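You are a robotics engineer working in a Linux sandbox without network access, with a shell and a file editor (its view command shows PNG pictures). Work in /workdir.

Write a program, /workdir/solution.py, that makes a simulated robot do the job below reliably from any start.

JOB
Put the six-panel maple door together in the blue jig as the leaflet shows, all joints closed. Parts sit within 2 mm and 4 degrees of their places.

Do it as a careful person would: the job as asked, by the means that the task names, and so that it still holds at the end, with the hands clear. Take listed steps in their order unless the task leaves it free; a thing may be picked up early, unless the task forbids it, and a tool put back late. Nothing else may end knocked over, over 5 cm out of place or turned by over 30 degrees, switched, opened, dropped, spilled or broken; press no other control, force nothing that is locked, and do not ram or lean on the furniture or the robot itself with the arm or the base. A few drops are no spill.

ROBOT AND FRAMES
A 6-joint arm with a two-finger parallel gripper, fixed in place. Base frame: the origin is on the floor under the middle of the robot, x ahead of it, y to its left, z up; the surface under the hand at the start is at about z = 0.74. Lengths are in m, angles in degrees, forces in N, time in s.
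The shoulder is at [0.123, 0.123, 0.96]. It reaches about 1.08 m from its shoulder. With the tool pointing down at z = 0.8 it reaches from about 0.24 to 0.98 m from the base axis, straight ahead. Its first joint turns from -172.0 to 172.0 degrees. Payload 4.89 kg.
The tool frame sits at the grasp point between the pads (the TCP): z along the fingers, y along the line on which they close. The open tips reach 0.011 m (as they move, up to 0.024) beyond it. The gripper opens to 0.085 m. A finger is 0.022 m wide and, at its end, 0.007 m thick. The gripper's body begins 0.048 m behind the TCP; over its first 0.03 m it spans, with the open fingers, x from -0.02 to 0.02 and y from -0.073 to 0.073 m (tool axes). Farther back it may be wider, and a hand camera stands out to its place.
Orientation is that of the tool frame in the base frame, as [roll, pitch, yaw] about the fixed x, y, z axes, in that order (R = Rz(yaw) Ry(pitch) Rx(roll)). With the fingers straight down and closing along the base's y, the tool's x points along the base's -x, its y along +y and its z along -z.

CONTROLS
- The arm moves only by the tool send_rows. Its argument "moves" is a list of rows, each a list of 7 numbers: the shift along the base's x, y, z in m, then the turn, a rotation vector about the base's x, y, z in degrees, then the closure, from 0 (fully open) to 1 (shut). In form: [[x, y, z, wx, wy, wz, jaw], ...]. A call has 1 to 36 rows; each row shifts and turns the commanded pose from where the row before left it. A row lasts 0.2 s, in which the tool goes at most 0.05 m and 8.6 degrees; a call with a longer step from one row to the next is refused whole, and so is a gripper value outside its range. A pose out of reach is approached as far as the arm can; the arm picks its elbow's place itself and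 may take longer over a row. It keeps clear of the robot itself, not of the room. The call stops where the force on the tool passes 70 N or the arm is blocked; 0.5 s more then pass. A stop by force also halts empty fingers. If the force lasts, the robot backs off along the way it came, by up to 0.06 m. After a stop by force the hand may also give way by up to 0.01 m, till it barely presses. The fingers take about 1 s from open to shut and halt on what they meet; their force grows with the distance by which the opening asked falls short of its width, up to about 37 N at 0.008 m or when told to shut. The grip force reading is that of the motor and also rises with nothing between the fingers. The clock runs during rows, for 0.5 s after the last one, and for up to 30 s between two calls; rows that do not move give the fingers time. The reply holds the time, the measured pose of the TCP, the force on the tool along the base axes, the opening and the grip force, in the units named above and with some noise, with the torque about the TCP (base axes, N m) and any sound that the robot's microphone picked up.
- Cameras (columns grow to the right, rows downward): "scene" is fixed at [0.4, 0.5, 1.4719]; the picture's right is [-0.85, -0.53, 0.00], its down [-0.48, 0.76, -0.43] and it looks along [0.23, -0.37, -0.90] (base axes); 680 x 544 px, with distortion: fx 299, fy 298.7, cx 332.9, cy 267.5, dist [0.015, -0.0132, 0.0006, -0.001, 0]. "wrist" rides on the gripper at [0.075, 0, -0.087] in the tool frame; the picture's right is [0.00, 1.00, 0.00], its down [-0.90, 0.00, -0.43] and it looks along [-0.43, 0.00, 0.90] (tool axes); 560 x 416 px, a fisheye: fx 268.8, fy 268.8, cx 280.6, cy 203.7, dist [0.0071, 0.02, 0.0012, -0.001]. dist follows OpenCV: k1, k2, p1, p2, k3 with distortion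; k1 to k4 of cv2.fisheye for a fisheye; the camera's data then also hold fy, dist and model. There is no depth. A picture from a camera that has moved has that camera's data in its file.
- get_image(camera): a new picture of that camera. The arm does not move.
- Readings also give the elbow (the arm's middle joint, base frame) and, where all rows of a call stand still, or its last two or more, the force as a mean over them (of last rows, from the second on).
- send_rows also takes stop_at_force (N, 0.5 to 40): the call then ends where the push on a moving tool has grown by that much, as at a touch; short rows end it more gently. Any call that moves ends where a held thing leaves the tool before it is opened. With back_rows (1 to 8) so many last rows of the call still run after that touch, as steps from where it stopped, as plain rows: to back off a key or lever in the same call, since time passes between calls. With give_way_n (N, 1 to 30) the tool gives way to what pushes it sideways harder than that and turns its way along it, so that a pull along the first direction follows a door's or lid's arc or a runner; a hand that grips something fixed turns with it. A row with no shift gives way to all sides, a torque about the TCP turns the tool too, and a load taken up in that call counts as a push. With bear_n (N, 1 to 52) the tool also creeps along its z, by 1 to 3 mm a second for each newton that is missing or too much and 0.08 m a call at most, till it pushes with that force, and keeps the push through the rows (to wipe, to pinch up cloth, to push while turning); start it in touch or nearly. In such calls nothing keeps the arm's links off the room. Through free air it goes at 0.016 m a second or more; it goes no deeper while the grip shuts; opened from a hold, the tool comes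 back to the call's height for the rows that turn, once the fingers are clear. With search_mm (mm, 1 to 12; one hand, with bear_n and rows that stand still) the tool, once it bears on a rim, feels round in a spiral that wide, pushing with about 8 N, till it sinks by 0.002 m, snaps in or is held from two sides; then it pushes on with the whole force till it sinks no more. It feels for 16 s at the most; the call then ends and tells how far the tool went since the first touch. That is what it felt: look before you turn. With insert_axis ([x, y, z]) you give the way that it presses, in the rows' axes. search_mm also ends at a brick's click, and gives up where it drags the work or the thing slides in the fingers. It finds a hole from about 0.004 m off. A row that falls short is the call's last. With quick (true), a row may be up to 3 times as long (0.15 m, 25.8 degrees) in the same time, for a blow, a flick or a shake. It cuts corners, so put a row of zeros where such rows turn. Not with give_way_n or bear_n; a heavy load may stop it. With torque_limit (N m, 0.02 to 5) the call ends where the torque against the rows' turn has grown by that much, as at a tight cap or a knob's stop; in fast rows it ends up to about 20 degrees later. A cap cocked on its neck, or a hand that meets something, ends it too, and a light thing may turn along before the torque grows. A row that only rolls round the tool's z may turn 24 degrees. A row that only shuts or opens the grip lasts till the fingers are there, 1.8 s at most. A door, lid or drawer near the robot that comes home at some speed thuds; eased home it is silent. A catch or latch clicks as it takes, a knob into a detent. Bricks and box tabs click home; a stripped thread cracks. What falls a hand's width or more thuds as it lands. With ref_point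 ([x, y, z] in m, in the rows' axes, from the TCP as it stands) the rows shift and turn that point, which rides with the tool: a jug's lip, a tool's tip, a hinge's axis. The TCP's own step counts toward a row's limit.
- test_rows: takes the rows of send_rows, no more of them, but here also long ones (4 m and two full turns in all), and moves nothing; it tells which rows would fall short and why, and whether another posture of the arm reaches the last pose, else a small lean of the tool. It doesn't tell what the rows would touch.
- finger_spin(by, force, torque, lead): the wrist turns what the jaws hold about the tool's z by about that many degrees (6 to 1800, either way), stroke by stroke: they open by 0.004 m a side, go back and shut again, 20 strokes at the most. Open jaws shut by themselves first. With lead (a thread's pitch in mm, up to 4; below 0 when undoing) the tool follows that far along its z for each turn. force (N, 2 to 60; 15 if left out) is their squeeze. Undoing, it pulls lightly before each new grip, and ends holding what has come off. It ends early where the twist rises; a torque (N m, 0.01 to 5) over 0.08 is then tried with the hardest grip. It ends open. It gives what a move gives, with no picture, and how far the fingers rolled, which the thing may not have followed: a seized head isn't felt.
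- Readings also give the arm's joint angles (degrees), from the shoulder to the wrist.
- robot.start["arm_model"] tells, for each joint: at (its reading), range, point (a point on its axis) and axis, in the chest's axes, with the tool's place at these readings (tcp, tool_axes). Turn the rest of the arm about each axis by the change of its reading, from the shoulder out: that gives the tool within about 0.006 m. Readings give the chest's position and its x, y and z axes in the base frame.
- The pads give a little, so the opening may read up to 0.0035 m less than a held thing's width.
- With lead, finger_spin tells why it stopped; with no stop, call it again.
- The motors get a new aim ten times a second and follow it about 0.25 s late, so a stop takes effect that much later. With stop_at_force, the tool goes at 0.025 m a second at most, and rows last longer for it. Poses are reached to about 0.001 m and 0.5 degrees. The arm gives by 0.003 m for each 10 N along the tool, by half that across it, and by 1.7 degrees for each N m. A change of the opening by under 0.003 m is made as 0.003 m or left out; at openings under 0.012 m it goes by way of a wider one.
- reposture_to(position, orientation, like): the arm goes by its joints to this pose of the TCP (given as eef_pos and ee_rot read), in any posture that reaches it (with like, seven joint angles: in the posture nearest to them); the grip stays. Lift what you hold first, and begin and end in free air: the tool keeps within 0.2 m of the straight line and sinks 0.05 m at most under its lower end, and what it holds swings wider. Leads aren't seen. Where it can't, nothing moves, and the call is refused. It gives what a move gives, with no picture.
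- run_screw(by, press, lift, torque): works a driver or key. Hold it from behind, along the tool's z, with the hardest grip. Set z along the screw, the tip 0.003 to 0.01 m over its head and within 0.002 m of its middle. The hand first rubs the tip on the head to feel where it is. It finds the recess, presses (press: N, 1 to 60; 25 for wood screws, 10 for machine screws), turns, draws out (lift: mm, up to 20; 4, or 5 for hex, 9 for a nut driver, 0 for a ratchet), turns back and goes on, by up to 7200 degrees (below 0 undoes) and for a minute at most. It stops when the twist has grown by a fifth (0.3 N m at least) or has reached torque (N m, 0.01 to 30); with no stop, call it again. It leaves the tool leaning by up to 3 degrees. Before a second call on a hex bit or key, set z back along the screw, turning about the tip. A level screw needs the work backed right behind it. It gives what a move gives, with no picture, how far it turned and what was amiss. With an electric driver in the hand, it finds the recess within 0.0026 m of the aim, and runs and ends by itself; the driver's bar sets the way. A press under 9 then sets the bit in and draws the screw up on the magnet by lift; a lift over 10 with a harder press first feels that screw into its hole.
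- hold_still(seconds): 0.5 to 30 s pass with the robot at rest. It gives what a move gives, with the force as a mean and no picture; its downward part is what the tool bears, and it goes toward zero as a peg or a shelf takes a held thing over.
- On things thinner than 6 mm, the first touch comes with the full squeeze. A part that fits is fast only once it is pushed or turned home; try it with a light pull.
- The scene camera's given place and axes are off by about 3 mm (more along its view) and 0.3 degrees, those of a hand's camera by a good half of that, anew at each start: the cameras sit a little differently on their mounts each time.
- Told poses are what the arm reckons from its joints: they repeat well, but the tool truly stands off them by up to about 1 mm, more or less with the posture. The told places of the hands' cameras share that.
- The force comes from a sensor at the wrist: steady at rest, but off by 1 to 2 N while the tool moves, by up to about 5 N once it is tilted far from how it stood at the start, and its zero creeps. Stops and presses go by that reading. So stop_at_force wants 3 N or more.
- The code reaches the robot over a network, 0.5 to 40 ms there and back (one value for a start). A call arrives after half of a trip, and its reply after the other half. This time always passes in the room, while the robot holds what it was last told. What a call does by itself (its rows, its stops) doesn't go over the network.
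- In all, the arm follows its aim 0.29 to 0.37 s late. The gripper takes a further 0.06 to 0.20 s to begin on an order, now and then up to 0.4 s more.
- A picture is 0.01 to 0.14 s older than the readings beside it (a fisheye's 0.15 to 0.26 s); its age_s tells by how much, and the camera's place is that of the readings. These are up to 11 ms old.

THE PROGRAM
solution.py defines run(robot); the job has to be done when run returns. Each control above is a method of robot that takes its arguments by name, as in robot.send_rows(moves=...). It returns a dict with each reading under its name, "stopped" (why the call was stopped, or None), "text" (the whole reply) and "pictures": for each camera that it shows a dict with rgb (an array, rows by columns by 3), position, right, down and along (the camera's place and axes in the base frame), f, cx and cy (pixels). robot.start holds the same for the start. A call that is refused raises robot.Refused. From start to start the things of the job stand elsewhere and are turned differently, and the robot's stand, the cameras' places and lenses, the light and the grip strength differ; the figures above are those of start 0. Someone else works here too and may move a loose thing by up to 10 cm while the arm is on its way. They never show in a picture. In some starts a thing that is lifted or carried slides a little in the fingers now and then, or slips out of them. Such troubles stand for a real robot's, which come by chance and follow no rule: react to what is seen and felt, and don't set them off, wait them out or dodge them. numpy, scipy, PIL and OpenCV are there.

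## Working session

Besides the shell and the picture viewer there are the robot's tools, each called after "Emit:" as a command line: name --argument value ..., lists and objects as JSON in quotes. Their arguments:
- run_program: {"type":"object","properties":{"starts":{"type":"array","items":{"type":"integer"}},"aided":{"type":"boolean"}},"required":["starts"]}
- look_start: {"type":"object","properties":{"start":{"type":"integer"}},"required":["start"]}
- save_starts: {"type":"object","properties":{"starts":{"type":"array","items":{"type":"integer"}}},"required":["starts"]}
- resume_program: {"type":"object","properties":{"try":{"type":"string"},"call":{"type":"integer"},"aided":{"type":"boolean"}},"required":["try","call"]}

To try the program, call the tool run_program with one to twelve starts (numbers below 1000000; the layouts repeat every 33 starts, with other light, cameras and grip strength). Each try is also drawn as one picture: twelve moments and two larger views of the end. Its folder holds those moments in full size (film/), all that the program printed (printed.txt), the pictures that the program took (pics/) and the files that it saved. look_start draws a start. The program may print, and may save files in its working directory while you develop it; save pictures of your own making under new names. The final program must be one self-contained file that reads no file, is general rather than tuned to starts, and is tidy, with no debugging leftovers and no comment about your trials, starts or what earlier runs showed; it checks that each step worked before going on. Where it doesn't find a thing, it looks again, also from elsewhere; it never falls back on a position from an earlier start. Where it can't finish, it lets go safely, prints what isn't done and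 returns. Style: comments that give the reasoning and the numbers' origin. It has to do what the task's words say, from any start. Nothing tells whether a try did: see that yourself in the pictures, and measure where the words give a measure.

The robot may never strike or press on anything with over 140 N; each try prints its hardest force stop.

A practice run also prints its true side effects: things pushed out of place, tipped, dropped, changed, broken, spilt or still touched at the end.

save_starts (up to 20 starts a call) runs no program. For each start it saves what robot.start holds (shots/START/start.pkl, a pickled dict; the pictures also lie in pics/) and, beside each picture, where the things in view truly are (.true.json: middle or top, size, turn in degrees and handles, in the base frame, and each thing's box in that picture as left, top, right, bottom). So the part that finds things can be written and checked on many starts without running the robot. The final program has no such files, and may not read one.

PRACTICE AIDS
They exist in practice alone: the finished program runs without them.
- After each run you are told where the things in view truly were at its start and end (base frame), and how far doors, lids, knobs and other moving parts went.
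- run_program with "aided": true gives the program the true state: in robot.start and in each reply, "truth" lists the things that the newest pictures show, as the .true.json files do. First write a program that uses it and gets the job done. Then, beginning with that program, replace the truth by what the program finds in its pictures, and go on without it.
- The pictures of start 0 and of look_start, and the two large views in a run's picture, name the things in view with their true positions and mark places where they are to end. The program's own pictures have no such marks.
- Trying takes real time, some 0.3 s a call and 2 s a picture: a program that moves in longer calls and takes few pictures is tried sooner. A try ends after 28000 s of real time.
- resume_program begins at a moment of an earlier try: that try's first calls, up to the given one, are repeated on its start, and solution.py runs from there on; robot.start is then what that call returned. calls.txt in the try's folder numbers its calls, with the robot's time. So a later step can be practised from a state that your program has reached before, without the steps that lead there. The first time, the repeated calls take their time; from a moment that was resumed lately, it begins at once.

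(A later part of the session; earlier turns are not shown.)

```bash
cd /workdir && cat src/g_find.py src/g_strays.py
```

```text
# ---------------------------------------------------------------- finding things

class Rest:
    """A way in which a shape stands, and the level rectangle that then shows from above (mm)."""

    def __init__(self, shape, attitude, top, length, width, least):
        self.shape, self.attitude, self.least = shape, attitude, least
        self.top, self.length, self.width = top * MM, length * MM, width * MM
        self.middle = 0.0 if shape is JIG else self.top - np.abs(attitude[2, :3]) @ shape.half


UPRIGHT, ON_SIDE = np.eye(4), turn(X, 90)
RAIL_FLAT = turn(Z, 90) @ ON_SIDE
JIG_REST = Rest(JIG, UPRIGHT, 11.1, 549.4, 89, 25)
IN_HOLDER = Rest(PANEL, UPRIGHT, 91.4, 118.6, 5.7, 36)
RESTS = [Rest(STILE, turn(X, 180), 45, 480, 19, 22), Rest(MIDDLE_RAIL, RAIL_FLAT, 19, 160, 45, 20), IN_HOLDER,
         Rest(MUNTIN, UPRIGHT, 30, 99.2, 19, 15)]
NEEDED = {"stile": 2, "rail": 4, "muntin": 3, "panel": 6}


def facing(target, distance, slant, yaw):
    """The tool pose whose camera sees a point `slant` degrees off the vertical, from the side `yaw`.

    The point then lies 10 degrees off the fingers' direction, amid the picture's unhidden part.
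    """
    T = pointing_down(yaw, 10 - slant)
    eye = target - distance * (T @ turn(Y, -10))[:3, 2]
    return shift(*(eye - T[:3, :3] @ CAMERA[:3, 3])) @ T


def is_grooved(view, part, face, others):
    """Whether a narrow face has a groove, or None if the picture doesn't settle it."""
    half = part.shape.half
    line = face * half + np.linspace(-0.65, 0.65, 21)[:, None] * half * (half == half.max())
    # The middle and the two lips; seen from the side, a groove is darkest just under its upper lip.
    across = np.array([-5.2, 0, 5.2, -7.5, 7.5]) + 0.6 * part.T[2, 1]
    points = apply(part.T, line[:, None] + across[:, None] * MM * Y)
    uv = view.project(points)
    good = view.shows(uv).all(1) & (unit(view.eye - points[:, 1]) @ (part.T[:3, :3] @ face) > 0.5)
    for shape, T in others:
        good &= ~shape.hides(T, view.eye, points.reshape(-1, 3)).reshape(points.shape[:2]).any(1)
    if good.sum() < 7 or np.median(np.linalg.norm(uv[good, 0] - uv[good, 2], axis=1)) < 7:     # pixels
        return None
    light = sample(view.smooth, uv[good]).sum(-1) + 1
    # A plain face is evenly shaded; a groove is a fifth darker than its lips or more.
    ratio = np.median(2 * light[:, 1] / (light[:, 0] + light[:, 2]))
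    return None if 0.85 < ratio < 0.92 else bool(ratio < 0.9)


class Bench(Cell):
    """Finds the jig, and the parts as they are laid out."""

    def loose(self, kind):
        return [p for p in self.parts if p.shape.kind == kind and not p.fitted]

    def missing(self):
        return [kind for kind, count in NEEDED.items() if sum(p.shape.kind == kind for p in self.parts) < count]

    def forget(self, part):
        """Takes a part off the list; the search for it will begin where it was."""
        self.parts.remove(part)
        self.last_seen = part.T[:3, 3]

    def look_at(self, target, choices):
        """A picture of a point from the first of some (distance, slant, yaw) that the arm can take."""
        for choice in choices:
            goal = facing(target, *choice)
            if self.room(goal) > 0.012 and self.route(goal) is not None:
                self.travel(goal)
                return self.look()
        return None

    def overlook(self, target, distance=0.38):
        """A picture of the bench round a point, from as steeply above as the arm reaches."""
        toward = heading(self.arm.points[0] - target)
        return self.look_at(target, [(distance, slant, yaw) for slant in (12, 22, 32, 42, 50)
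                                     for yaw in (180, toward)])

    def rest_fit(self, part, view, slack=0.0):
        """Fits a resting part, which stays level. It may be up to `slack` from where it is thought to be."""
        T, others = part.T, self.others(part)
        up = np.abs(T[2, :3]) > 0.7
        if slack:
            ranges = {axis: span(slack, 1.5 * MM) for axis in np.flatnonzero(~up)}
            ranges[3 + up.argmax()] = span(4.0, 1.5) * MM / part.shape.half.max()
            T = best_shift(view, part.shape, T, ranges, others)
        prior = np.r_[np.where(up, 0.5, 5) * MM, np.where(up, 3, 0.05) * DEG]
        fit = Fit([view], part.shape, T, prior, others, reach=4.0)
        twist = numbers(fit.T @ inv(T))[5] / DEG
        fit.T = pose((turn(Z, twist) @ T)[:3, :3], (*fit.T[:2, 3], T[2, 3]))
        return fit

    def confirm(self, part, view, slack=6 * MM):
        """Whether the picture shows a resting part about where it is thought to be; refines its pose."""
        if part.level:
            fit = self.rest_fit(part, view)
            if fit.support < 0.85 and slack:
                fit = max(fit, self.rest_fit(part, view, slack), key=lambda f: f.support * f.count)
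            # Less proof is needed for a part that is known already: a short edge may be hard to see.
            there = fit.support > 0.6 or (part in self.parts and fit.support > 0.4 and fit.score > 0.55)
        else:
            fit = Fit([view], part.shape, part.T, spread(0.4, 0.4, 0.4, 0.4, 0.4, 0.4), self.others(part), sides=True)
            there = fit.score > 0.35
        if there and fit.count > 20:
            part.T = fit.T
            return True
        return False

    def candidates(self, view, rest, near, radius):
        """Parts that a picture may show in one way of standing, with their scores."""
        found = find_rectangles(view, self.bench + rest.top, rest.length, rest.width, rest.shape.colour,
                                near, radius, rest.least)
        return [(score, view, Part(rest.shape, T @ shift(0, 0, rest.middle - rest.top) @ rest.attitude))
                for score, T in found[:8]]

    def detect(self, views, near=None, radius=0.3, rests=RESTS):
        """Adds the missing parts that the pictures show."""
        for rest in rests:
            if rest.shape.kind not in self.missing():
                continue
            found = [c for view in views for c in self.candidates(view, rest, view.middle(self.bench) if near is None else near, radius)]
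            for score, view, part in sorted(found, key=lambda c: -c[0]):
                taken = np.vstack([p.blocks() for p in [*self.parts, self.jig]])
                if rest.shape.kind not in self.missing() or clearance(part.blocks(), taken) < -2 * MM:
                    continue
                # One rim of a grooved face and the lit side below it can pass for the whole face.
                if self.confirm(part, view, 14 * MM) and clearance(part.blocks(), taken) > -2 * MM:
                    self.parts.append(part)
                    self.note_grooves(part, views)
                    if rest is IN_HOLDER:       # its share of the holder, which is 90 mm wide and 24 high
                        self.holder.append(blocks([(-0.046, 0.046), (-0.021, 0.021), (-0.05, -0.025)], part.T))

    def note_grooves(self, part, views):
        """Reads the narrow faces of a stile or rail; once its grooves are clear, turns the model to suit."""
        if part.known:
            return
        faces, grooved = (Z, -Z) if part.shape is STILE else (X, -X), part.grooved
        for view, index in itertools.product(views, (0, 1)):
            if grooved[index] is None:
                grooved[index] = is_grooved(view, part, faces[index], self.others(part))
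        settled = [p.shape for p in self.parts if p.known]
        one_groove = part.shape is STILE or False in grooved or settled.count(MIDDLE_RAIL) == 2
        if one_groove and grooved != [None, None]:
            part.known = True
            if grooved[0] is False or (grooved[0] is None and grooved[1]):
                part.T = part.T @ turn(X if part.shape is STILE else Z, 180)
            if part.shape is MIDDLE_RAIL:
                part.shape = END_RAIL
        elif part.shape is MIDDLE_RAIL and (grooved == [True, True] or settled.count(END_RAIL) == 2):
            part.known = True

    def identify(self, kind):
        """Looks at the narrow faces of stiles or rails until it is clear where their grooves are."""
        # The outer rails and the faces toward the robot come first: that is the least way to go.
        parts = self.loose(kind)
        parts.sort(key=lambda p, all_parts=tuple(parts): -sum(apart(p.T, other.T)[0] for other in all_parts))
        for slant, side, part in itertools.product((50, 42), (1, -1), parts):
            self.note_grooves(part, [])
            normal = part.T[:3, 2 if kind == "stile" else 0]
            sign = side * np.sign(normal @ (self.arm.points[0] - part.T[:3, 3]))
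            level = abs(normal[2]) > 0.5
            if part.known or (not level and part.grooved[int(sign < 0)] is not None):
                continue
            view = self.overlook(part.T[:3, 3], 0.25) if level else self.look_at(
                part.T[:3, 3], [(0.2, slant - less, heading(sign * normal) + swerve)
                                for swerve in (0, 25, -25, 45, -45) for less in (0, 12)])
            if view:
                if not self.confirm(part, view):
                    self.forget(part)
                    raise Trouble(f"a {kind} is not where it was")
                self.note_grooves(part, [view])
        for part in parts:
            self.note_grooves(part, [])

    def find_jig(self):
        """Finds the jig, then calibrates the camera on it with the hand turned four ways."""
        for y, x in itertools.product((0.17, -0.15, 0.5), (0.72, 0.9)):
            view = self.overlook(np.array([x, y, self.bench]), 0.42)
            for _, _, jig in self.candidates(view, JIG_REST, (x, y), 0.25)[:2] if view else []:
                if self.confirm(jig, view, 0):
                    break
            else:
                continue
            # The door's frame: x along the jig, y toward the robot.
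            jig.T = jig.T @ turn(Z, 0 if jig.T[:3, 1] @ jig.T[:3, 3] < 0 else 180)
            self.jig = jig
            break
        else:
            raise Trouble("the jig is not to be seen")
        views = [view]
        for x, y, yaw, tilt in ((170, 10, 90, 0), (-170, -10, 90, -45), (-170, -20, 90, 0), (-170, 0, 0, 0), (-150, 0, 180, 0)):
            goal = self.jig.T @ shift(x * MM, y * MM, 0.135) @ pointing_down(yaw, tilt)
            if self.room(goal) > 0.02:
                self.travel(goal)
                views.append(self.look())
        self.calibrate(views)
        return views

    def tour(self, stray=0.0):
        """Pictures of the whole bench, which reaches 0.7 m to each side of the jig and 0.4 m behind it.

        The places may `stray` by chance, so that a second tour doesn't miss what the first one did.
        """
        for place in ((-0.45, 0.13), (-0.45, -0.12), (-0.1, -0.18), (0.0, 0.16), (0.43, 0.14), (0.4, -0.06)):
            view = self.overlook(apply(self.jig.T, (*place + self.rng.uniform(-stray, stray, 2), 0)))
            if view:
                yield view

    def fence(self, views):
        """Marks the white things behind the jig, the leaflet's board and the can, as room to keep off."""
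        grid = np.dstack(np.meshgrid(np.arange(-0.67, 0.67, 0.005), np.arange(-0.41, 0.15, 0.005), 0.0))
        points, blues = apply(self.jig.T, grid), []
        for view in views:
            uv, rays = view.project(points), unit(points - view.eye)
            bare = np.isinf(cast([p.blocks() for p in self.parts], view.eye, rays))       # wood in a glare is white, too
            blue = np.log(sample(view.smooth, uv) + 2) @ [-1, 0, 1]
            blues.append(np.ma.masked_where(~(view.shows(uv) & bare & (rays[..., 2] < -0.45)), blue))
        blue = np.ma.median(np.ma.stack(blues), 0)
        # In the logarithm of blue over red, maple is 0.1 above the bench, white 0.35 and the blue things 0.7.
        white = np.abs((blue - np.ma.median(blue)).filled(0) - 0.4) < 0.18
        mask = cv2.morphologyEx((white & (grid[..., 1] < -0.06)).astype(np.uint8), cv2.MORPH_OPEN, np.ones((3, 3)))
        count, labels = cv2.connectedComponents(cv2.morphologyEx(mask, cv2.MORPH_CLOSE, np.ones((7, 7))))
        for blob in (grid[labels == i, :2] for i in range(1, count)):
            if len(blob) > 1000:
                # The board stands on the longest edge that faces the robot. It leans back, and is 0.3 m high.
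                corners = cv2.approxPolyDP(cv2.convexHull(blob.astype(np.float32)), 0.008, True)[:, 0]
                a, b = max(zip(np.roll(corners, -1, 0), corners), key=lambda ends: (ends[1] - ends[0])[0])
                T = self.jig.T @ shift(*a) @ turn(Z, heading(b - a)) @ turn(X, 25)
                self.white.append(blocks([(-0.025, np.linalg.norm(b - a) + 0.025), (-0.2, 0.008), (0, 0.32)], T))
            elif len(blob) > 100:
                x, y = blob[blob[:, 1].argmax()]
                self.white.append(blocks([(x - 0.08, x + 0.07), (y - 0.13, y + 0.03), (0, 0.14)], self.jig.T))


class Scout(Bench):
    """Keeps track of the parts, and finds those that have been moved or have fallen, however they lie."""

    def survey(self):
        self.parts, self.white, self.holder = [], [], []
        self.find_jig()
        views = list(self.tour())
        self.detect(views)
        self.fence(views)
        # Whatever lies between things that stand on the bench is bench, too.
        corners = [apply(p.T, p.shape.points)[:, :2] for p in [*self.parts, self.jig]]
        self.ground = cv2.convexHull(np.vstack(corners).astype(np.float32))[:, 0].astype(float)

    def review(self, view):
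        """Refines the loose parts that a picture shows well, and forgets those that aren't there."""
        for part in [p for p in self.parts if not p.fitted]:
            whole = len(Outline(view, part.shape, part.T).uv)
            shown = len(Outline(view, part.shape, part.T, self.others(part), within=0.48).uv)
            if shown > max(40, 0.7 * whole) and not self.confirm(part, view):
                self.parts.remove(part)

    def laid_down(self, shape, T):
        """The pose squarely on the bench that is nearest to a given one."""
        axis = np.abs(T[2, :3]).argmax()
        up = T[:3, axis] * np.sign(T[2, axis])
        tilt = turn(unit(np.cross(up, Z)), np.arccos(min(up[2], 1)) / DEG)
        return pose((tilt @ T)[:3, :3], (*T[:2, 3], self.bench + shape.half[axis]))

    def locate(self, views, spots):
        """The missing part that accounts for the stray wood in front of some points, or None."""
        rng, backdrops = self.rng, [Backdrop(view, self) for view in views]
        solids = np.vstack([self.slab(), *[blocks(p.shape.boxes, p.T) for p in [*self.parts, self.jig]]])
        points = rng.choice(spots, 20000)
        points += unit(views[0].eye - points) * rng.uniform(0, 0.4, (len(points), 1)) ** 2

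        def judged(shape, T):
            """The pose refined on the edges, with its merit."""
            for _ in range(2):
                fit = Fit(views, shape, T, spread(3, 3, 3, 4, 3, 3), self.others(None), sides=True, reach=4.0)
                T = fit.T
            cover = sum(backdrop.cover(shape, T[None, :3, :3], T[None, :3, 3])[0] for backdrop in backdrops)
            # It can't cut into things, and it is unlikely to float.
            possible = fit.count > 60 and cover > 0 and clearance(blocks(shape.boxes, T), solids) > -3 * MM
            floats = clearance(blocks(shape.hull, T), self.obstacles()) > 4 * MM
            return possible * np.sqrt(abs(cover)) * (fit.score - 0.2 - 0.15 * floats), fit.score, shape, T
        found = []
        for shape in [rest.shape for rest in RESTS if rest.shape.kind in self.missing()]:
            evidence = np.array([backdrop.evidence(shape, points) for backdrop in backdrops])
            seeds = points[np.argsort(-np.minimum(evidence, 3 * evidence).sum(0))[:1000]]
            starts = []
            for T in silhouette_poses(backdrops, shape, seeds, self.bench, rng):
                # Blur makes wood look larger than it is, and so nearer.
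                for start in (T, lifted(T, -4 * MM), self.laid_down(shape, T)):
                    if all(np.abs(apply(start, shape.points) - apply(other, shape.points)).max() > 2 * MM for other in starts):
                        starts.append(start)
            found += [judged(shape, T) for T in starts]
        best = max(found, key=lambda option: option[0])
        # Outlines say least about the roll round a part's length and the place along it: try others.
        for size in np.geomspace(1, 0.3, 60):
            _, _, shape, T = best
            T = T @ turn(shape.length, rng.normal() * 30 * size) @ shift(*rng.normal(size=3) * (shape.half / 12 + 3 * MM) * size)
            best = max(best, judged(shape, T), key=lambda option: option[0])
        merit, score, shape, T = best
        if merit <= 0 or score < 0.45 or self.outside(T[:3, 3]) > 0.12:
            return None
        square = self.laid_down(shape, T)
        level = np.abs(apply(square, shape.points) - apply(T, shape.points)).max() < 2.5 * MM
        return Part(shape, square if level else T, level)

    def circle(self, target, distance):
        """Up to four pictures of a point, from sides that are well apart and from which nothing hides it."""
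        toward, taken = heading(self.arm.points[0] - target), []
        for turned in (0, 60, 120, -60, -120, 180, 90, -90, 30, -30, 150, -150):
            choices = [(way, slant, toward + turned) for slant in (35, 25, 45, 15) for way in (distance, distance + 0.08)]
            choices = [choice for choice in choices if not any(
                shape.hides(T, (facing(target, *choice) @ CAMERA)[:3, 3], target[None])[0] for shape, T in self.others(None))]
            if len(taken) < 4 and all(abs((turned - other + 180) % 360 - 180) > 45 for other in taken):
                view = self.look_at(target, choices)
                if view:
                    taken.append(turned)
                    yield view

    def hunt(self, view, tried):
        """Takes a closer look at the stray wood in a picture. `tried` holds the places looked at in vain."""
        while self.missing():
            blobs = [blob for blob in Backdrop(view, self).blobs(2e-4)      # a tenth of a muntin's top
                     if all(np.linalg.norm(blob.mean(0) - place) > 0.04 for place in tried)]
            if not blobs:
                return
            blobs.sort(key=lambda blob: self.outside(blob.mean(0)) > 0.04)      # that far out it may be the floor
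            middle = blobs[0].mean(0)
            target = middle + unit(view.eye - middle) * 0.025
            views = [view, *self.circle(target, 0.36 if "stile" in self.missing() else 0.26)]
            for close in views[1:]:
                self.review(close)
            part = self.locate(views, blobs[0])
            if part:
                part.strayed = True
                self.parts.append(part)
                self.note_grooves(part, views)
            else:
                tried.append(middle)

    def search(self):
        """Looks for any missing parts: where one last was, then on the whole bench, then behind the door."""
        if not self.missing():
            return
        first = [] if self.last_seen is None else [self.overlook(np.r_[self.last_seen[:2], self.bench], 0.34)]
        behind = (view for x in (-0.15, 0.15) for view in self.circle(apply(self.jig.T, (x, -0.07, 0.02)), 0.34))
        tried = []
        for view in filter(None, itertools.chain(first, self.tour(0.07), behind)):
            self.review(view)
            if len(self.parts) < sum(NEEDED.values()) - 2:      # too many to tell apart by their outlines
                self.detect([view])
            self.hunt(view, tried)
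            if not self.missing():
                return
```

```bash
cd /workdir && cat src/h_plan.py
```

```text
# ---------------------------------------------------------------- the door, and ways to hold its parts

HOVER = 0.06        # the hand's height over a grasp for the last look at the part
ABOVE = 0.025       # a part's height over the door when it arrives there


class Slot:
    """A part's place in the door, in mm from the jig's origin.

    `catches` are the heights above that place at which the part's lower edge has to find its way
    into something. `attitudes` are the turns of the shape that are right there. Where the hand can't
    go all the way, the part is let go between the heights `release`, where grooves guide it already.
    """

    def __init__(self, name, shape, x, z, catches, attitudes, release):
        self.name, self.shape, self.attitudes = name, shape, attitudes
        self.at, self.catches, self.release = shift(x * MM, 0, z * MM), np.array(catches) * MM, np.array(release) * MM
        self.part = None


SAME, OVER, END_FOR_END, ABOUT = ANY_WAY = np.eye(4), turn(X, 180), turn(Y, 180), turn(Z, 180)


def leaflet():
    """The leaflet's steps, each a list of places. The heights add up from the jig's plate at 12.1 mm."""
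    bays = -145, 0, 145
    return [[Slot("lower stile", STILE, 0, 34.6, [25.4], [SAME, ABOUT], (0, 12))],
            [Slot("right end rail", END_RAIL, -217.5, 137.1, [24, 14], [SAME, OVER], (0, 9)),      # grooves face inward
             *[Slot("middle rail", MIDDLE_RAIL, x, 137.1, [24, 14], ANY_WAY, (0, 9)) for x in (-72.5, 72.5)],
             Slot("left end rail", END_RAIL, 217.5, 137.1, [24, 14], [ABOUT, END_FOR_END], (0, 9))],
            [Slot("lower panel", PANEL, x, 88.8, [194, 170, 10], ANY_WAY, (7, 135)) for x in bays],
            [Slot("muntin", MUNTIN, x, 136.3, [119.8, 95.8, 86.5, 9.3], ANY_WAY, (0, 72)) for x in bays],
            [Slot("upper panel", PANEL, x, 183.9, [99, 75, 9.3], ANY_WAY, (0, 48)) for x in bays],
            [Slot("top stile", STILE, 0, 239.6, [24, 14, 8.6], [OVER, END_FOR_END], (0, 12))]]


def finger_drop(width, tilt):
    """How far the lowest corner of a finger lies below the TCP when the hand tilts."""
    return finger_tip(width) * np.cos(tilt * DEG) + 0.011 * abs(np.sin(tilt * DEG))


def fingers_at(x, z, width, tilt):
    """The hand, closing along y, with its finger tips at x and their lowest corner at z."""
    return shift(x - finger_tip(0) * np.sin(tilt * DEG), 0, z + finger_drop(width, tilt)) @ pointing_down(0, tilt)


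@functools.cache
def grasps(shape):
    """Poses of the hand on a part in the door (door's axes, from the part's middle), with costs."""
    found = []
    if shape.kind == "rail":
        # A rail is taken lying flat with the hand tilted along it, and stood up by a quarter turn: the
        # hand then leans toward the robot, and its camera sees the lower tenon.
        for lean, up in itertools.product((45, 37, 53, 30, 60, 70), (20, 0, 40, 60)):
            depth = -7 * MM + finger_drop(0.045, 90 - lean)         # the tips stay 2.5 mm off the bench
            found.append((abs(lean - 45) / 15 + abs(up - 20) / 30, shift(0, depth, up * MM) @ pointing_down(90, -lean)))
        return sorted(found, key=lambda grasp: grasp[0])
    # The others are taken by their faces from above. Deep between the rails the hand must tilt to
    # get its camera clear of them. A stile is heavy enough to swivel unless held in the middle.
    tilts = (0, 10, 15, 22, 30, 40, 55, -10, -20, -30, -40, -55)
    offsets = (0,) if shape is STILE else (0, 10, 20, 28, 36, -10, -20, -30)
    for yaw, tilt, offset, depth in itertools.product((0, 180), tilts, offsets, (25, 19, 14)):
        tool = fingers_at(offset * MM, shape.half[2] - depth * MM, 2 * shape.half[1], tilt)
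        found.append((abs(tilt) / 20 + abs(offset) / 25 + (25 - depth) / 10, turn(Z, yaw) @ tool))
    # One that has fallen flat is taken across its width, and the hand then faces the door. The tips
    # stay off the bench, and under a stile they stay in front of the panels.
    fronts = {"panel": [(0, 4.5)], "stile": [(0, 5)],
              "muntin": itertools.product((0, 20, -20, 35, -35), (16, 10))}[shape.kind]
    for yaw, (tilt, depth), offset in itertools.product((0, 180), fronts, (0,) if shape is STILE else (0, 15, -15)):
        tool = fingers_at(offset * MM, shape.half[1] - depth * MM, 2 * shape.half[2], tilt)
        found.append((3 + abs(tilt) / 20 + abs(offset) / 25 + (depth == 10), turn(X, -90) @ turn(Z, yaw) @ tool))
    return sorted(found, key=lambda grasp: grasp[0])


def thickness(shape, grip):
    """A shape's size between the pads, for a pose of the tool in its frame."""
    return 2 * shape.half @ np.abs(grip[:3, 1])


def loosened(width, tool):
    """The opening at which a part is let go: 7 mm a side, but only 2 mm if it lies on a finger."""
    return min(OPEN, width + (0.014 if abs(tool[2, 1]) < 0.5 else 0.004))


def upward(tool):
    """The steepest way along the pads, by which they come to a part and leave it."""
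    return unit(Z - tool[2, 1] * tool[:3, 1])


def from_above(tool):
    return tool[2, 2] < -0.3 and abs(tool[2, 1]) < 0.75


def shapes_attitudes(shape):
    """The four ways in which a shape can rest on a long face, lying along x."""
    return [turn(X, roll) @ turn(Y, 90 * (shape.kind == "rail")) for roll in (0, 90, 180, 270)]


class Plan:
    """One way to take a part: the opening, and the tool's pose in the part's frame before the fingers
    shut (`grip`) and after (`square`). For a place in the door, also the part's attitude there."""

    def __init__(self, cost, part, opening, grip, square, slot=None, attitude=None):
        self.cost, self.part, self.opening, self.grip, self.square = cost, part, opening, grip, square
        self.slot, self.attitude = slot, attitude


class Planner(Scout):
    """Chooses how to take a part, and where to put one that can't go straight into the door."""

    def __init__(self, robot):
        super().__init__(robot)
        self.steps = leaflet()

    def strain(self, poses, width, things):
        """The cost of the hand's passing through some poses: low with room to spare; infinite if it can't."""
        gap, cost, slab = 0.01, 0.0, self.slab()
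        for T in poses:
            q = self.arm.solve(T)
            if q is None:
                return np.inf
            body = self.body(q, T, width, load=False)
            # The finger tips may come close to the bench; the links, known to 6 mm, may not.
            gap = min(gap, clearance(body, things, 0.01), 10 * clearance(body, slab, 0.01) - 0.005,
                      clearance(body[:4], slab, 0.016) - 0.006)
            if gap < 0.9 * MM:
                return np.inf
            # Near a straight elbow or the wrist's dead point, small moves of the tool are large ones of the joints.
            cost = max(cost, (28 * DEG - q[2]) / (10 * DEG), (0.5 - np.sin(q[4])) / 0.15,
                       (10 * DEG - self.arm.leeway(q)) / DEG)
        return cost + max(0.0, 7 * MM - gap) / (2 * MM)

    def way_in(self, part, grip, planned=()):
        """The cost of coming down on a part, and the opening that leaves most room."""
        tool, width = part.T @ grip, thickness(part.shape, grip)
        poses = [shift(*upward(tool) * way) @ tool for way in (0, 0.03, HOVER)]
        best, things = (np.inf, None), np.vstack([self.obstacles(part)[1:], *planned])
        if self.strain(poses[:1], min(width, OPEN), things) < np.inf:       # the tips go deeper as they shut
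            things = np.vstack([things, part.blocks()])
            for margin in (9, 7, 5, 3.5, 2.5):
                opening = min(OPEN, width + 2 * margin * MM)
                best = min(best, (self.strain(poses, opening, things), opening), key=lambda option: option[0])
                if best[0] == 0:
                    break
        return best

    def way_home(self, slot, G, things):
        """The cost of bringing a part to its place with a grasp; letting go early costs, too."""
        home = self.jig.T @ slot.at @ G
        width, best = loosened(thickness(slot.shape, G), G), np.inf
        for height in np.arange(slot.release[0], slot.release[1] - 2 * MM, 0.006):
            early = (height - slot.release[0]) / 0.02
            if early < best:
                heights = height, (height + slot.catches[0]) / 2, slot.catches[0] + ABOVE
                best = min(best, early + self.strain([lifted(home, up) for up in heights], width, things))
        return best

    def choose(self, slot, part, planned=(), bound=np.inf):
        """The cheapest plan that takes a part straight to a place, or None.

        `planned` are blocks that will stand in the way by then.
        """
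        things, best = np.vstack([self.obstacles(part)[1:], *planned]), None
        for cost, G in grasps(slot.shape):
            if cost >= bound:
                break
            home = None
            for attitude in slot.attitudes:
                grip = inv(attitude) @ G
                more, opening = self.way_in(part, grip, planned) if from_above(part.T @ grip) else (np.inf, None)
                if cost + more < bound:
                    home = self.way_home(slot, G, things) if home is None else home
                    if cost + more + home < bound:
                        best = Plan(cost + more + home, part, opening, grip, grip, slot, attitude)
                        bound = best.cost
        return best

    def grips(self, part):
        """Ways to get hold of a part as it lies: a cost, and the tool's pose before and after the fingers shut.

        Where room or reach is short, the hand may roll a little off square; the pads then turn the
        part their way as they shut.
        """
        box = part.shape.hull[0, :, 1]
        for closing in np.eye(3)[2 * part.shape.half < 0.06]:
            if abs(part.T[2, :3] @ closing) > 0.75:
                continue
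            up = unit(part.T[2, :3] * (1 - closing)) + 1e-9
            frame, width = pose(np.c_[np.cross(closing, up), closing, up]), 2 * box @ closing
            shares = (0,) if part.shape is STILE else (0, 0.3, -0.3, 0.6, -0.6, 0.85, -0.85)
            for x, depth in itertools.product(np.multiply(shares, np.abs(frame[:3, 0]) @ box), (0.025, 0.015)):
                ends = (np.array([-box, box]) - x * frame[:3, 0]) / up
                top, bottom = ends.max(0).min(), ends.min(0).max()
                for roll, tilt, yaw in itertools.product(span(30, 10), span(50, 12.5), (0, 180)):
                    square = shift(x, 0, max(top - depth, bottom)) @ turn(Z, yaw) @ fingers_at(0, 0, width, tilt)
                    grip = frame @ turn(X, roll) @ square
                    # The lower finger stays 3 mm off the bench.
                    tips = [(a * 0.011, b * (width / 2 + 0.016), finger_tip(width)) for a in (-1, 1) for b in (-1, 1)]
                    back = max(0, self.bench + 3 * MM - apply(part.T @ grip, tips)[:, 2].min()) / -min((part.T @ frame @ turn(X, roll) @ OVER)[2, 2], -0.3)
                    held = min(depth, top - bottom) - back
                    if held > 0.009 and abs(roll) < 20 * (top - bottom) / width + 1:
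                        square = shift(0, 0, back) @ square
                        cost = abs(roll) / 4 + abs(tilt) / 25 + abs(x) / 0.035 + (0.025 - held) / 0.012
                        yield cost, frame @ turn(X, roll) @ square, frame @ square

    def reach_for(self, part):
        """The cheapest plan to get hold of a part in any way, or None."""
        best = None
        for cost, grip, square in sorted(self.grips(part), key=lambda option: option[0]):
            if best and cost >= best.cost:
                break
            more, opening = self.way_in(part, grip)
            if cost + more < (best.cost if best else np.inf):
                best = Plan(cost + more, part, opening, grip, square)
        return best

    def resting(self, shape, point, attitude):
        """The pose of a shape over a point of the bench, with its lowest edge on it."""
        return shift(*point[:2], self.bench + np.abs(attitude[2, :3]) @ shape.hull[0, :, 1]) @ attitude

    def free_place(self, part, grip, slot, planned=()):
        """Where to let go of a part, held with a grip, so that it then goes straight to a place; or None.

        If no way of standing it will do, it is let go leaning over, to fall flat.
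        """
        shape, things = part.shape, np.vstack([self.obstacles(part)[1:], *planned])
        ends = np.outer([-1, 1], shape.half * shape.length)
        points = apply(self.jig.T, [(x, y, 0) for x in span(0.6, 0.025) for y in span(0.25, 0.025)])[:, :2]
        # The arm is at its best about 0.6 m from its foot; the shorter the way, the better.
        awkward = (np.abs(np.linalg.norm(points - self.arm.points[0, :2], axis=1) - 0.6) / 0.1
                   + np.linalg.norm(points - part.T[:2, 3], axis=1) / 0.2)
        options = []
        for lean, stand in itertools.product((0, 40, -40), shapes_attitudes(shape)):
            held, after = turn(X, lean) @ stand, turn(X, 90 * np.sign(lean)) @ stand
            on_edge = abs(stand[2, 1]) < 0.5
            if (from_above(held @ grip) and abs((stand @ grip)[2, 1]) < 0.1 and (on_edge if lean else shape is not PANEL)
                    and any(from_above(after @ inv(a) @ G) for a in slot.attitudes for _, G in grasps(slot.shape))):
                options.append((held, shift(0, -np.sign(lean) * 0.02) @ after))
        for (held, after), (need, bound) in itertools.product(options, ((0.035, 3.0), (0.02, 6.0), (0.012, 12.0))):
            bound += 9 * (abs(after[2, 1]) > 0.5 and shape.kind != "rail")      # what a grasp across the width costs
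            for point, yaw in itertools.product(points[np.argsort(awkward)[:400]], range(-180, 180, 30)):
                spin = turn(Z, yaw + heading(part.T[:3, :3] @ shape.length))
                there, then = (Part(shape, self.resting(shape, point, spin @ T)) for T in (held, after))
                if (self.outside(apply(then.T, ends)).max() < 0 and clearance(then.blocks(), things, 0.04) > need
                        and self.way_in(there, grip)[0] < 3 and self.choose(slot, then, planned, bound)):
                    return there.T
        return None

    def shoves(self, part):
        """Ways to move a part that can't be gripped with the shut fingers, the best first.

        Each is the finger tips' first place, their level way from there, and whether they press on
        the part's top (else they push its side).
        """
        things, box = self.obstacles(part)[1:], part.shape.hull[0, :, 1]
        corners = apply(part.T, list(itertools.product(*zip(-box, box))))
        top = np.abs(part.T[2, :3]).argmax()
        broad = abs(part.T[2, top]) > 0.8 and np.delete(box, top).min() > 0.008
        gap, foot = clearance(part.blocks(), things), self.arm.points[0]
        if gap < -8 * MM:       # it stands in the holder or in a groove
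            return []
        lengthwise, options = heading(part.T[:3, :3] @ part.shape.length), []
        for yaw, length in itertools.product(np.arange(0, 360, 15) + lengthwise, (0.05, 0.08, 0.12)):
            way = turn(Z, yaw)[:3, 0] * length
            gaps = [clearance(part.blocks(shift(*way * share) @ part.T), things, 0.07) for share in np.linspace(0, 1, 9)]
            if min(gaps) < min(gap, 0) - 2.5 * MM or self.outside(corners + way).max() > max(0, self.outside(corners).max()):
                continue
            # Room round the part counts, and not being at arm's length.
            merit = gaps[-1] - 0.1 * length - 0.5 * max(0, np.linalg.norm((part.T[:3, 3] + way - foot)[:2]) - 0.72)
            if broad:
                for spot in itertools.product(*[(np.sign(part.T[2, a]),) if a == top else (0, 0.5, -0.5) for a in range(3)]):
                    options.append((merit - 0.004 * np.abs(spot).sum(), apply(part.T, box * spot), way, True))
            behind = part.T[:3, 3] + unit(way) * (((corners - part.T[:3, 3]) @ unit(way)).min() - 0.02)
            behind[2] = max(min(part.T[2, 3] - 0.005, corners[:, 2].min() + 0.03), self.bench + 2 * MM)
            options.append((merit - 0.015, behind, way + unit(way) * 0.01, False))
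        return [option[1:] for option in sorted(options, key=lambda option: -option[0])]

    def plan_shove(self, part, skip):
        """The hand's first pose, its way, and whether it presses on top; or None. The best few may be skipped."""
        things = self.obstacles(part)[1:]
        for point, way, on_top in self.shoves(part):
            best = np.inf, None
            for tilt, yaw in itertools.product((0, 20, -20, 35, -35, 50), range(0, 360, 45)):
                lowest = turn(Z, yaw)[:3, 0] * 0.011 * np.sign(tilt) * np.cos(tilt * DEG)
                tool = shift(*point + lowest) @ turn(Z, yaw) @ fingers_at(0, 0, 0, tilt)
                if abs(tilt) / 25 < best[0]:
                    cost = abs(tilt) / 25 + self.strain([shift(*way * share) @ tool for share in (0, 1, 0.5)], 0, things)
                    if cost < best[0]:
                        cost += self.strain([lifted(tool, up) for up in (0.008, 0.04)], 0, np.vstack([things, part.blocks()]))
                    best = min(best, (cost, tool), key=lambda option: option[0])
            if best[0] < 6:
                if not skip:
                    return best[1], way, on_top
                skip -= 1
        return None
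```

```bash
cd /workdir && cat src/i_job.py
```

```text
# ---------------------------------------------------------------- taking and setting down

class Handler(Planner):
    """Takes parts up, sets them down, and shoves those that it can't take."""

    def __init__(self, robot):
        super().__init__(robot)
        self.origin, self.first_hold = None, None       # where the held part lay, and how it first sat in the fingers
        self.fumbles, self.shoved = 0, 0                # failed grips, and shoves, since a part last came up

    def aim_with(self, goal, point, height):
        """Moves a point that rides with the tool to a height over its goal, and corrects by the readings.

        The arm lands up to a millimetre and half a degree off its aim, but it reads its pose far better.
        """
        arm = self.arm
        arm.line(lifted(goal @ inv(point), height), still=2)
        for _ in range(2):
            error = (goal[:3, 3] - (arm.T @ point)[:3, 3]) * [1, 1, 0]
            if np.linalg.norm(error) > 0.6 * MM:
                arm.line(shift(*0.8 * error) @ arm.aim, still=2)

    def verify(self, part, view, expected):
        """Makes sure that a picture which shows a part's place shows the part there."""
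        shown = len(Outline(view, part.shape, part.T, self.others(part), sides=not part.level).uv) > 40
        if shown and not self.confirm(part, view):
            self.forget(part)
            raise Trouble(f"a {part.shape.kind} is not where it was")
        way, angle = apart(expected, part.T)
        if way > 6 * MM or angle > 4:
            raise Trouble(f"a {part.shape.kind} has been moved")

    def straddle(self, tool):
        """Gets the fingers round a panel's width, which leaves them only 1 mm a side.

        The hand comes down rolled, with one finger 4 mm beside the panel and the other above it. The
        first pushes the panel along a little, and the second is then sure to clear it.
        """
        def leaning(side, gap=3 * MM, roll=6.0):
            tip = shift(0, side * OPEN / 2, finger_tip(OPEN))
            return tool @ shift(0, side * gap) @ tip @ turn(X, side * roll) @ inv(tip)
        arm, up, things = self.arm, upward(tool), self.obstacles()[1:]
        side = max((-1, 1), key=lambda side: self.room(shift(*up * 0.008) @ leaning(side), things=things))
        arm.line(shift(*up * 0.009) @ leaning(side), step=0.008, still=2)
        arm.line(shift(*up * -0.003) @ leaning(side), step=0.0008, still=1, stop_at_force=3.5)
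        height = (arm.T - leaning(side))[:3, 3] @ up
        if height > 3 * MM:         # it has come down on the panel
            return False
        ways = [leaning(side), leaning(side, -2.5 * MM), leaning(side, -2.5 * MM, 0)]
        return all(arm.line(shift(*up * (height + 0.8 * MM)) @ T, step=0.002, stop_at_force=10) for T in ways)

    def pick(self, plan):
        """Takes a resting part and lifts it clear of its neighbours."""
        arm, part, expected = self.arm, plan.part, plan.part.T
        width = thickness(part.shape, plan.square)

        def over(way):
            return shift(*upward(part.T @ plan.grip) * way) @ part.T @ plan.grip
        self.fumbles += 1
        view = self.overlook(part.T[:3, 3], 0.3) if part.shape is STILE else None
        if view:            # only a look across a stile shows both its ends
            self.verify(part, view, expected)
        arm.grip(plan.opening)
        self.travel(over(HOVER))
        self.verify(part, self.look(), expected)
        arm.line(over(0.03), still=2)
        self.verify(part, self.look(), expected)
        reached = self.straddle(over(0)) if width > 0.08 else arm.line(over(0), step=0.004, still=1, stop_at_force=6)
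        if reached:
            arm.grip(0)
        # The pads give by up to 3.5 mm.
        if not reached or not -3.5 * MM < arm.width - width < 1.5 * MM + plan.opening / 10:
            arm.grip(plan.opening)
            arm.line(over(HOVER), step=0.015, still=2)
            self.forget(part)
            raise Trouble(f"a {part.shape.kind} could not be gripped")
        # The pads centre the part and square it; along them it stays where it was.
        hold = inv(plan.square)
        hold[[0, 2], 3] += (inv(arm.T) @ part.T - inv(plan.grip))[[0, 2], 3]
        hold = turn(Y, numbers(inv(arm.T) @ part.T @ plan.grip)[4] / DEG) @ hold
        self.held, self.origin, self.hold, self.first_hold, arm.least_width = part, part.T, hold, hold, width - 3.5 * MM
        things = self.obstacles()[1:]
        up = max((Z, upward(arm.T)), key=lambda up: min(self.room(shift(*up * way) @ arm.T, things=things) for way in (0.02, HOVER)))
        self.carry([shift(*up * way) @ arm.aim for way in (0.003, 0.008, 0.015, 0.025, 0.04, HOVER)])
        self.fumbles = self.shoved = 0

    def carry(self, poses, **options):
        if not self.arm.send(poses, still=2, **options):
            raise Trouble(f"the arm was stopped: {self.arm.stopped}")

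    def check_hold(self):
        """A picture in which the held part's pose in the fingers has been measured."""
        view, part = self.look(), self.held
        others, pads = self.others(part), view.tool @ shift(0, 0, 0.01)
        fit = Fit([view], part.shape, part.T, spread(0.5, 0.3, 0.5, 0.4, 0.5, 0.4), others, sides=True, frame=pads)
        # It may have slid along the pads or swivelled between them.
        ranges = {0: span(10 * MM, MM), 2: span(12 * MM, 1.5 * MM) + 9 * MM, 4: span(3 * DEG, 0.5 * DEG)}
        starts = [start for angle in (-12, -6, 0, 6, 12) for start in best_shifts(
            view, part.shape, pads @ turn(Y, angle) @ inv(pads) @ fit.T, ranges, 4, others, sides=True, frame=pads)]
        slid = max((Fit([view], part.shape, start, spread(3, 0.2, 3, 0.2, 3, 0.2), others, sides=True, frame=pads)
                    for start in [fit.T, *starts]), key=lambda f: f.evidence)
        part.T = (slid if slid.evidence > fit.evidence + 2 else fit).T
        self.hold = inv(view.tool) @ part.T
        return view

    def let_go(self):
        arm = self.arm
        arm.grip(loosened(arm.width, arm.T))
        self.held = None
        if abs(arm.T[2, 1]) > 0.5:      # a finger is under the part, and must slide out
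            self.withdraw(-arm.T[:3, 2])
        else:
            self.withdraw()

    def set_down(self, T):
        """Sets the held part down by feel. Unless it then stands squarely, it has to be found again."""
        arm, part = self.arm, self.held
        self.travel(lifted(T @ inv(self.hold), HOVER))
        self.check_hold()
        arm.line(lifted(T @ inv(self.hold), 0.015), step=0.01)
        arm.line(lifted(T @ inv(self.hold), -0.004), step=0.002, still=1, stop_at_force=5)
        part.T, part.strayed = T, True
        part.level = np.abs(T[2, :3]).max() > 0.9999 and abs((arm.T @ self.hold - T)[2, 3]) < 5 * MM
        self.let_go()
        if not part.level:
            self.forget(part)

    def put_back(self):
        """Empties the fingers after a mishap."""
        arm, part, least = self.arm, self.held, self.arm.least_width
        arm.grip(0)
        if arm.width > least:
            arm.least_width = least
            self.set_down(self.origin)
        else:
            part.T, self.held = arm.T @ self.hold, None
            self.forget(part)
            self.withdraw()

    def move_over(self, part, slot, planned=()):
        """Moves a part on the bench to where it can go straight to a place. False if it can't be done."""
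        plan = self.reach_for(part)
        there = self.free_place(part, plan.square, slot, planned) if plan else None
        if there is None:
            return False
        self.pick(plan)
        self.set_down(there)
        return True

    def shove(self, part):
        """Drags or pushes a part toward open bench with the shut fingers; then it has to be found again."""
        arm, plan = self.arm, self.plan_shove(part, self.shoved * (self.shoved - 1))
        self.fumbles, self.shoved = 0, self.shoved + 1
        if plan is None:
            self.shoved = 0
            self.forget(part)
            raise Trouble(f"the hand can't get at a {part.shape.kind}")
        tool, way, on_top = plan
        arm.grip(0)
        self.travel(lifted(tool, 0.04))
        arm.line(lifted(tool, 0.012), step=0.01)
        arm.line(lifted(tool, -0.008 * on_top), step=0.0015, still=1, stop_at_force=4)
        if on_top:      # the tips grip wood better than the bench does
            arm.line(shift(*way) @ arm.aim, step=0.003, bear_n=4)
        else:
            arm.line(shift(*way + MM * Z) @ arm.aim, step=0.003, stop_at_force=10)
        arm.aim = arm.T
        self.withdraw()
        self.forget(part)


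# ---------------------------------------------------------------- putting the door together

class Joiner(Handler):
    def hosts(self, slot):
        """The places of the parts that guide a part into its own place."""
        if slot.shape.kind == "rail":
            return self.steps[0]
        return [rail for rail in self.steps[1] if rail.part and abs(rail.at[0, 3] - slot.at[0, 3]) < slot.shape.half[0] + 0.03]

    def target(self, slot, view=None):
        """Where a part belongs (door's axes), going by where its hosts really stand."""
        places, errors = [], []
        for host in self.hosts(slot):
            part = host.part
            if view:
                fit = Fit([view], part.shape, part.T, spread(0.7, 0.7, 0.2, 0.2, 0.1, 0.1), self.others(part), within=0.3)
                if fit.support > 0.5:
                    part.T = fit.T
            mouth = np.array([(slot if part.shape is STILE else host).at[0, 3], 0, host.at[2, 3] + part.shape.half[2]])
            places.append(mouth[0] - slot.at[0, 3])
            errors.append(apply(inv(self.jig.T) @ part.T @ inv(host.at @ host.attitude), mouth) - mouth)
        if not places:
            return self.jig.T @ slot.at
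        dx, dy, _ = np.mean(errors, 0)
        slope = np.dot(places, np.array(errors)[:, 1]) / (np.dot(places, places) + 0.01)
        return self.jig.T @ slot.at @ shift(dx, dy) @ turn(Z, slope / DEG)

    def lower(self, slot, home, floor, doubt):
        """Lowers the held part by feel, down to a height over its place. Returns the height it got to.

        It may hang lower in the fingers than is thought, by `doubt`.
        """
        arm, axes = self.arm, home[:3, :3].T
        force, torque = arm.force, arm.torque       # what the sensor reads in free air

        def height(tool):
            return (tool @ self.hold)[2, 3] - home[2, 3]

        def go(to, step, limit):
            return arm.line(lifted(arm.aim, to - height(arm.aim)), step=step, still=2, stop_at_force=limit)

        last, stride, nudges = np.zeros(3), 0.0, 0
        while nudges < 14:
            now = height(arm.aim)
            ahead = slot.catches[slot.catches - doubt < now]
            if now < floor + 0.1 * MM or (not floor and not len(ahead)):
                break
            # Past a catch in small steps: 6 N on one end, which takes 2.5 mm, would swivel the part in the fingers.
            stopped = not go(max(floor, min(now - 2 * MM, ahead.max(initial=-1) + doubt)), 0.005, 7)
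            push = axes @ (arm.force - force)
            foot = apply(arm.T @ self.hold, (0, 0, 0)) - slot.shape.half[2] * Z
            twist = axes[1] @ (arm.torque - torque + np.cross(arm.T[:3, 3] - foot, arm.force - force))
            if not (stopped or push[2] > 2.5 or (slot.shape is STILE and abs(twist) > 0.2)):
                continue
            # A lead-in pushes the right way. An end that lands on a flat shows by its torque.
            way = np.sign(push) * (np.abs(push) > 1.2) * [1, 1, 0]
            if abs(twist) > 0.08 and slot.shape.kind != "rail" and slot not in self.steps[-1]:
                way[0] = np.sign(twist)
            if not way.any() or height(arm.T) < slot.catches[-1] - 2.5 * MM:
                return height(arm.T)
            # A muntin has 0.4 mm of play; longer strides follow only while the way stays the same.
            stride = min(stride + 0.2 * MM, 1.2 * MM) if way @ last > 0 else 0.5 * MM
            last, nudges = way, nudges + 1
            clear = lifted(arm.aim, height(arm.T) + 2 * MM - height(arm.aim))      # or the host would be dragged along
            arm.send([clear, clear, shift(*axes.T @ way * stride) @ clear], still=1)
        if not floor and nudges < 14:
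            go(-4 * MM, 0.0015, 7)      # too deep by what the arm gives, to press it home
        return height(arm.T)

    def deepest(self, slot, goal):
        """The least height over its place at which the held part can be let go, for the hand's sake."""
        tool, things = goal @ inv(self.hold), self.obstacles()[1:]
        for height in np.arange(*slot.release, 0.002):
            if self.strain([lifted(tool, height)], loosened(self.arm.width, tool), things) < np.inf:
                return height
        raise Trouble(f"the hand has no room to set the {slot.name}")

    def insert(self, plan):
        """Puts the held part in its place and lets go."""
        arm, slot, part = self.arm, plan.slot, self.held
        entry, foot = slot.catches[0], shift(0, 0, -part.shape.half[2])
        # A part that the camera sees edge on shows best beside the door, against the blue plate.
        aside = shift(0, 0.022 + part.shape.half[1] if part.shape.kind in ("panel", "muntin") else 0, 0)

        def tool_at(place, height):
            return lifted(place @ plan.attitude, entry + height) @ inv(self.hold)
        self.travel(tool_at(self.target(slot) @ aside, ABOVE))
        for dx, dy in ((0, 0), (0, 0), (0, 1.5), (0, -1.5), (2.5, 0), (-2.5, 0)):
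            self.carry(arm.steps(arm.aim, tool_at(self.target(slot) @ aside, 0.018), 0.01))
            home = self.target(slot, self.check_hold())
            floor = self.deepest(slot, home @ plan.attitude)
            doubt = 4.5 * MM + min(apart(self.first_hold, self.hold)[0] / 2, 5 * MM)      # more, if it has slid
            self.carry(arm.steps(arm.aim, tool_at(home, 0.014), 0.01))
            self.aim_with(home @ shift(dx * MM, dy * MM) @ foot, self.hold @ inv(plan.attitude) @ foot, entry + doubt + 2.5 * MM)
            # Once it is past its last catch, a part can't but go home.
            if self.lower(slot, home, floor, doubt) < max(floor + 3 * MM, slot.catches[-1] - 2.5 * MM):
                break
            self.carry(arm.steps(arm.aim, lifted(arm.aim, (home - arm.aim @ self.hold)[2, 3] + entry + 0.018), 0.008))
        else:
            raise Trouble(f"the {slot.name} doesn't go in")
        part.T, part.fitted, slot.part, slot.attitude = home @ plan.attitude, True, part, plan.attitude
        self.let_go()

    def proud(self, slot):
        """How far a fitted part stands above its place at its two ends; None if it isn't seen there."""
        part, front = slot.part, heading(self.jig.T[:3, 1])
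        home = self.jig.T @ slot.at
        for distances in ((0.24, 0.2, 0.28), (0.3, 0.34)):
            view = self.look_at(apply(home, (0, 0, part.shape.half[2] / 2)),
                                [(distance, slant, front + swerve) for swerve in (0, 25, -25)
                                 for distance in distances for slant in (50, 40, 60, 30)])
            if view is None:
                continue
            others, prior = self.others(part), spread(1, 0.4, 3, 0.2, 1, 0.2)
            fit = Fit([view], part.shape, part.T, prior, others, reach=4.0)
            if fit.support < 0.5:
                ranges = {2: span(0.012, 1.5 * MM), 4: span(0.009, 1.5 * MM) / part.shape.half[0]}
                fit = Fit([view], part.shape, best_shift(view, part.shape, part.T, ranges, others), prior, others)
            if fit.support >= 0.5:
                ends = np.outer([-1, 1], X) * part.shape.half
                return apply(inv(home) @ fit.T @ inv(slot.attitude), ends)[:, 2]
        return None

    def press(self, slot, ends):
        """Pushes a fitted part's higher end down with the shut fingers. Returns the height that they felt."""
        arm, half = self.arm, slot.shape.half
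        arm.grip(0)
        things = self.obstacles(slot.part)[1:]
        x = half[0] * (2 * ends.argmax() - 1) * (0.9 if slot.shape is STILE else 0.3)
        for tilt, yaw in itertools.product((0, 15, 30, 40), (90, 0, 180, -90)):
            touch = self.jig.T @ slot.at @ shift(x, 0, half[2]) @ turn(Z, yaw) @ fingers_at(0, 0, 0, tilt)
            if self.strain([lifted(touch, up) for up in (-0.002, 0.02, 0.04)], 0, things) < 4:
                self.travel(lifted(touch, 0.04))
                arm.line(lifted(touch, ends.max() + 0.006), step=0.01)
                arm.line(lifted(touch, -0.009), step=0.0015, still=1, stop_at_force=15)
                height = (arm.T - touch)[2, 3]
                arm.line(lifted(arm.aim, 0.04), step=0.015, still=1)
                return height
        return np.inf

    def inspect(self, slot):
        """Looks whether a part is home, and presses on an end that is not. If that fails, it counts as loose."""
        felt = np.full(2, np.inf)
        for _ in range(4):
            ends = self.proud(slot)
            if ends is None:
                break
            ends[felt < 0.5 * MM] = 0       # touch is surer than sight
            if ends.max() < 1.5 * MM:
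                return
            felt[ends.argmax()] = self.press(slot, ends)
        self.forget(slot.part)
        slot.part = None
        raise Trouble(f"the {slot.name} is not in its place")

    def choices(self, slot):
        """The loose parts that may do for a place, in the order in which to try them."""
        kind = slot.shape.kind
        if not all(p.known for p in self.loose(kind)):
            self.identify(kind)
        parts = [p for p in self.loose(kind) if p.shape is slot.shape or not p.known]
        if slot.shape is STILE:     # one is laid out groove up, the other groove down
            return sorted(parts, key=lambda p: -p.known * p.T[2, 2] * slot.attitudes[0][2, 2])[:1]
        # Strays come first, then the farthest: the fuller the jig, the less the arm can reach past it.
        return sorted(parts, key=lambda p: (not p.known, not p.strayed, -np.linalg.norm(p.T[:3, 3] - self.arm.points[0])))

    def prepare(self, slot):
        """A plan for a place; or None, if a part first had to be moved over."""
        self.search()
        parts = self.choices(slot)
        # One that lies askew may be on the jig or on another part: it is dealt with at once.
        askew = [p for p in self.parts if not p.fitted and not p.level]
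        order = [max(askew, key=lambda p: p.T[2, 3])] if askew else parts
        if not order:
            raise Trouble(f"no {slot.shape.name} is to be seen")
        for part in order if self.fumbles < 3 else []:
            plan = self.choose(slot, part) if part in parts and part.known else None
            if plan:
                return plan
            places = [place for step in self.steps for place in step if not place.part and place.shape.kind == part.shape.kind]
            if (part.strayed or part.shape is not PANEL) and self.move_over(part, slot if part in parts else places[-1]):
                return None
        self.shove(order[0])
        return None

    def fetch_muntins(self):
        """Brings over the muntins that the standing rails would put out of reach."""
        slot, rails = self.steps[3][1], [blocks(MIDDLE_RAIL.hull, self.jig.T @ rail.at) for rail in self.steps[1]]
        self.search()
        for part in self.loose("muntin"):
            if not self.choose(slot, part, rails, bound=4.5):
                self.move_over(part, slot, rails)

    def put_in(self, slot):
        for _ in range(8):
            plan = None if slot.part else self.prepare(slot)
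            if plan:
                self.pick(plan)
                self.insert(plan)
            if slot.part:
                return self.inspect(slot)
        raise Trouble(f"no {slot.shape.name} can be taken")

    def keep_at(self, task, *args):
        """Does a task, starting it afresh with empty fingers after a mishap, until the same one has come six times."""
        mishaps = []
        while True:
            try:
                if self.held:
                    self.put_back()
                return task(*args)
            except Trouble as trouble:
                mishaps.append(str(trouble)[:24])
                if mishaps.count(mishaps[-1]) == 6:
                    raise
                print(f"{trouble}; trying again")

    def build(self):
        self.keep_at(self.survey)
        for step in self.steps:
            if step is self.steps[1]:
                self.keep_at(self.fetch_muntins)
            for slot in step:
                self.keep_at(self.put_in, slot)

    def stand_down(self):
        """Leaves the hand empty and clear of everything."""
        arm = self.arm
        if self.held:       # it couldn't be put back: it is lowered onto whatever is under it
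            arm.least_width = 0.0
            arm.line(lifted(arm.aim, self.bench - arm.aim[2, 3]), step=0.003, stop_at_force=5)
            self.let_go()
        self.withdraw()


def run(robot):
    joiner = Joiner(robot)
    try:
        joiner.build()
        print("The door is together, and each part was seen to be home.")
    except Trouble as trouble:
        print(f"Given up: {trouble}. Not done:", ", ".join(slot.name for step in joiner.steps for slot in step if not slot.part))
    joiner.stand_down()
```

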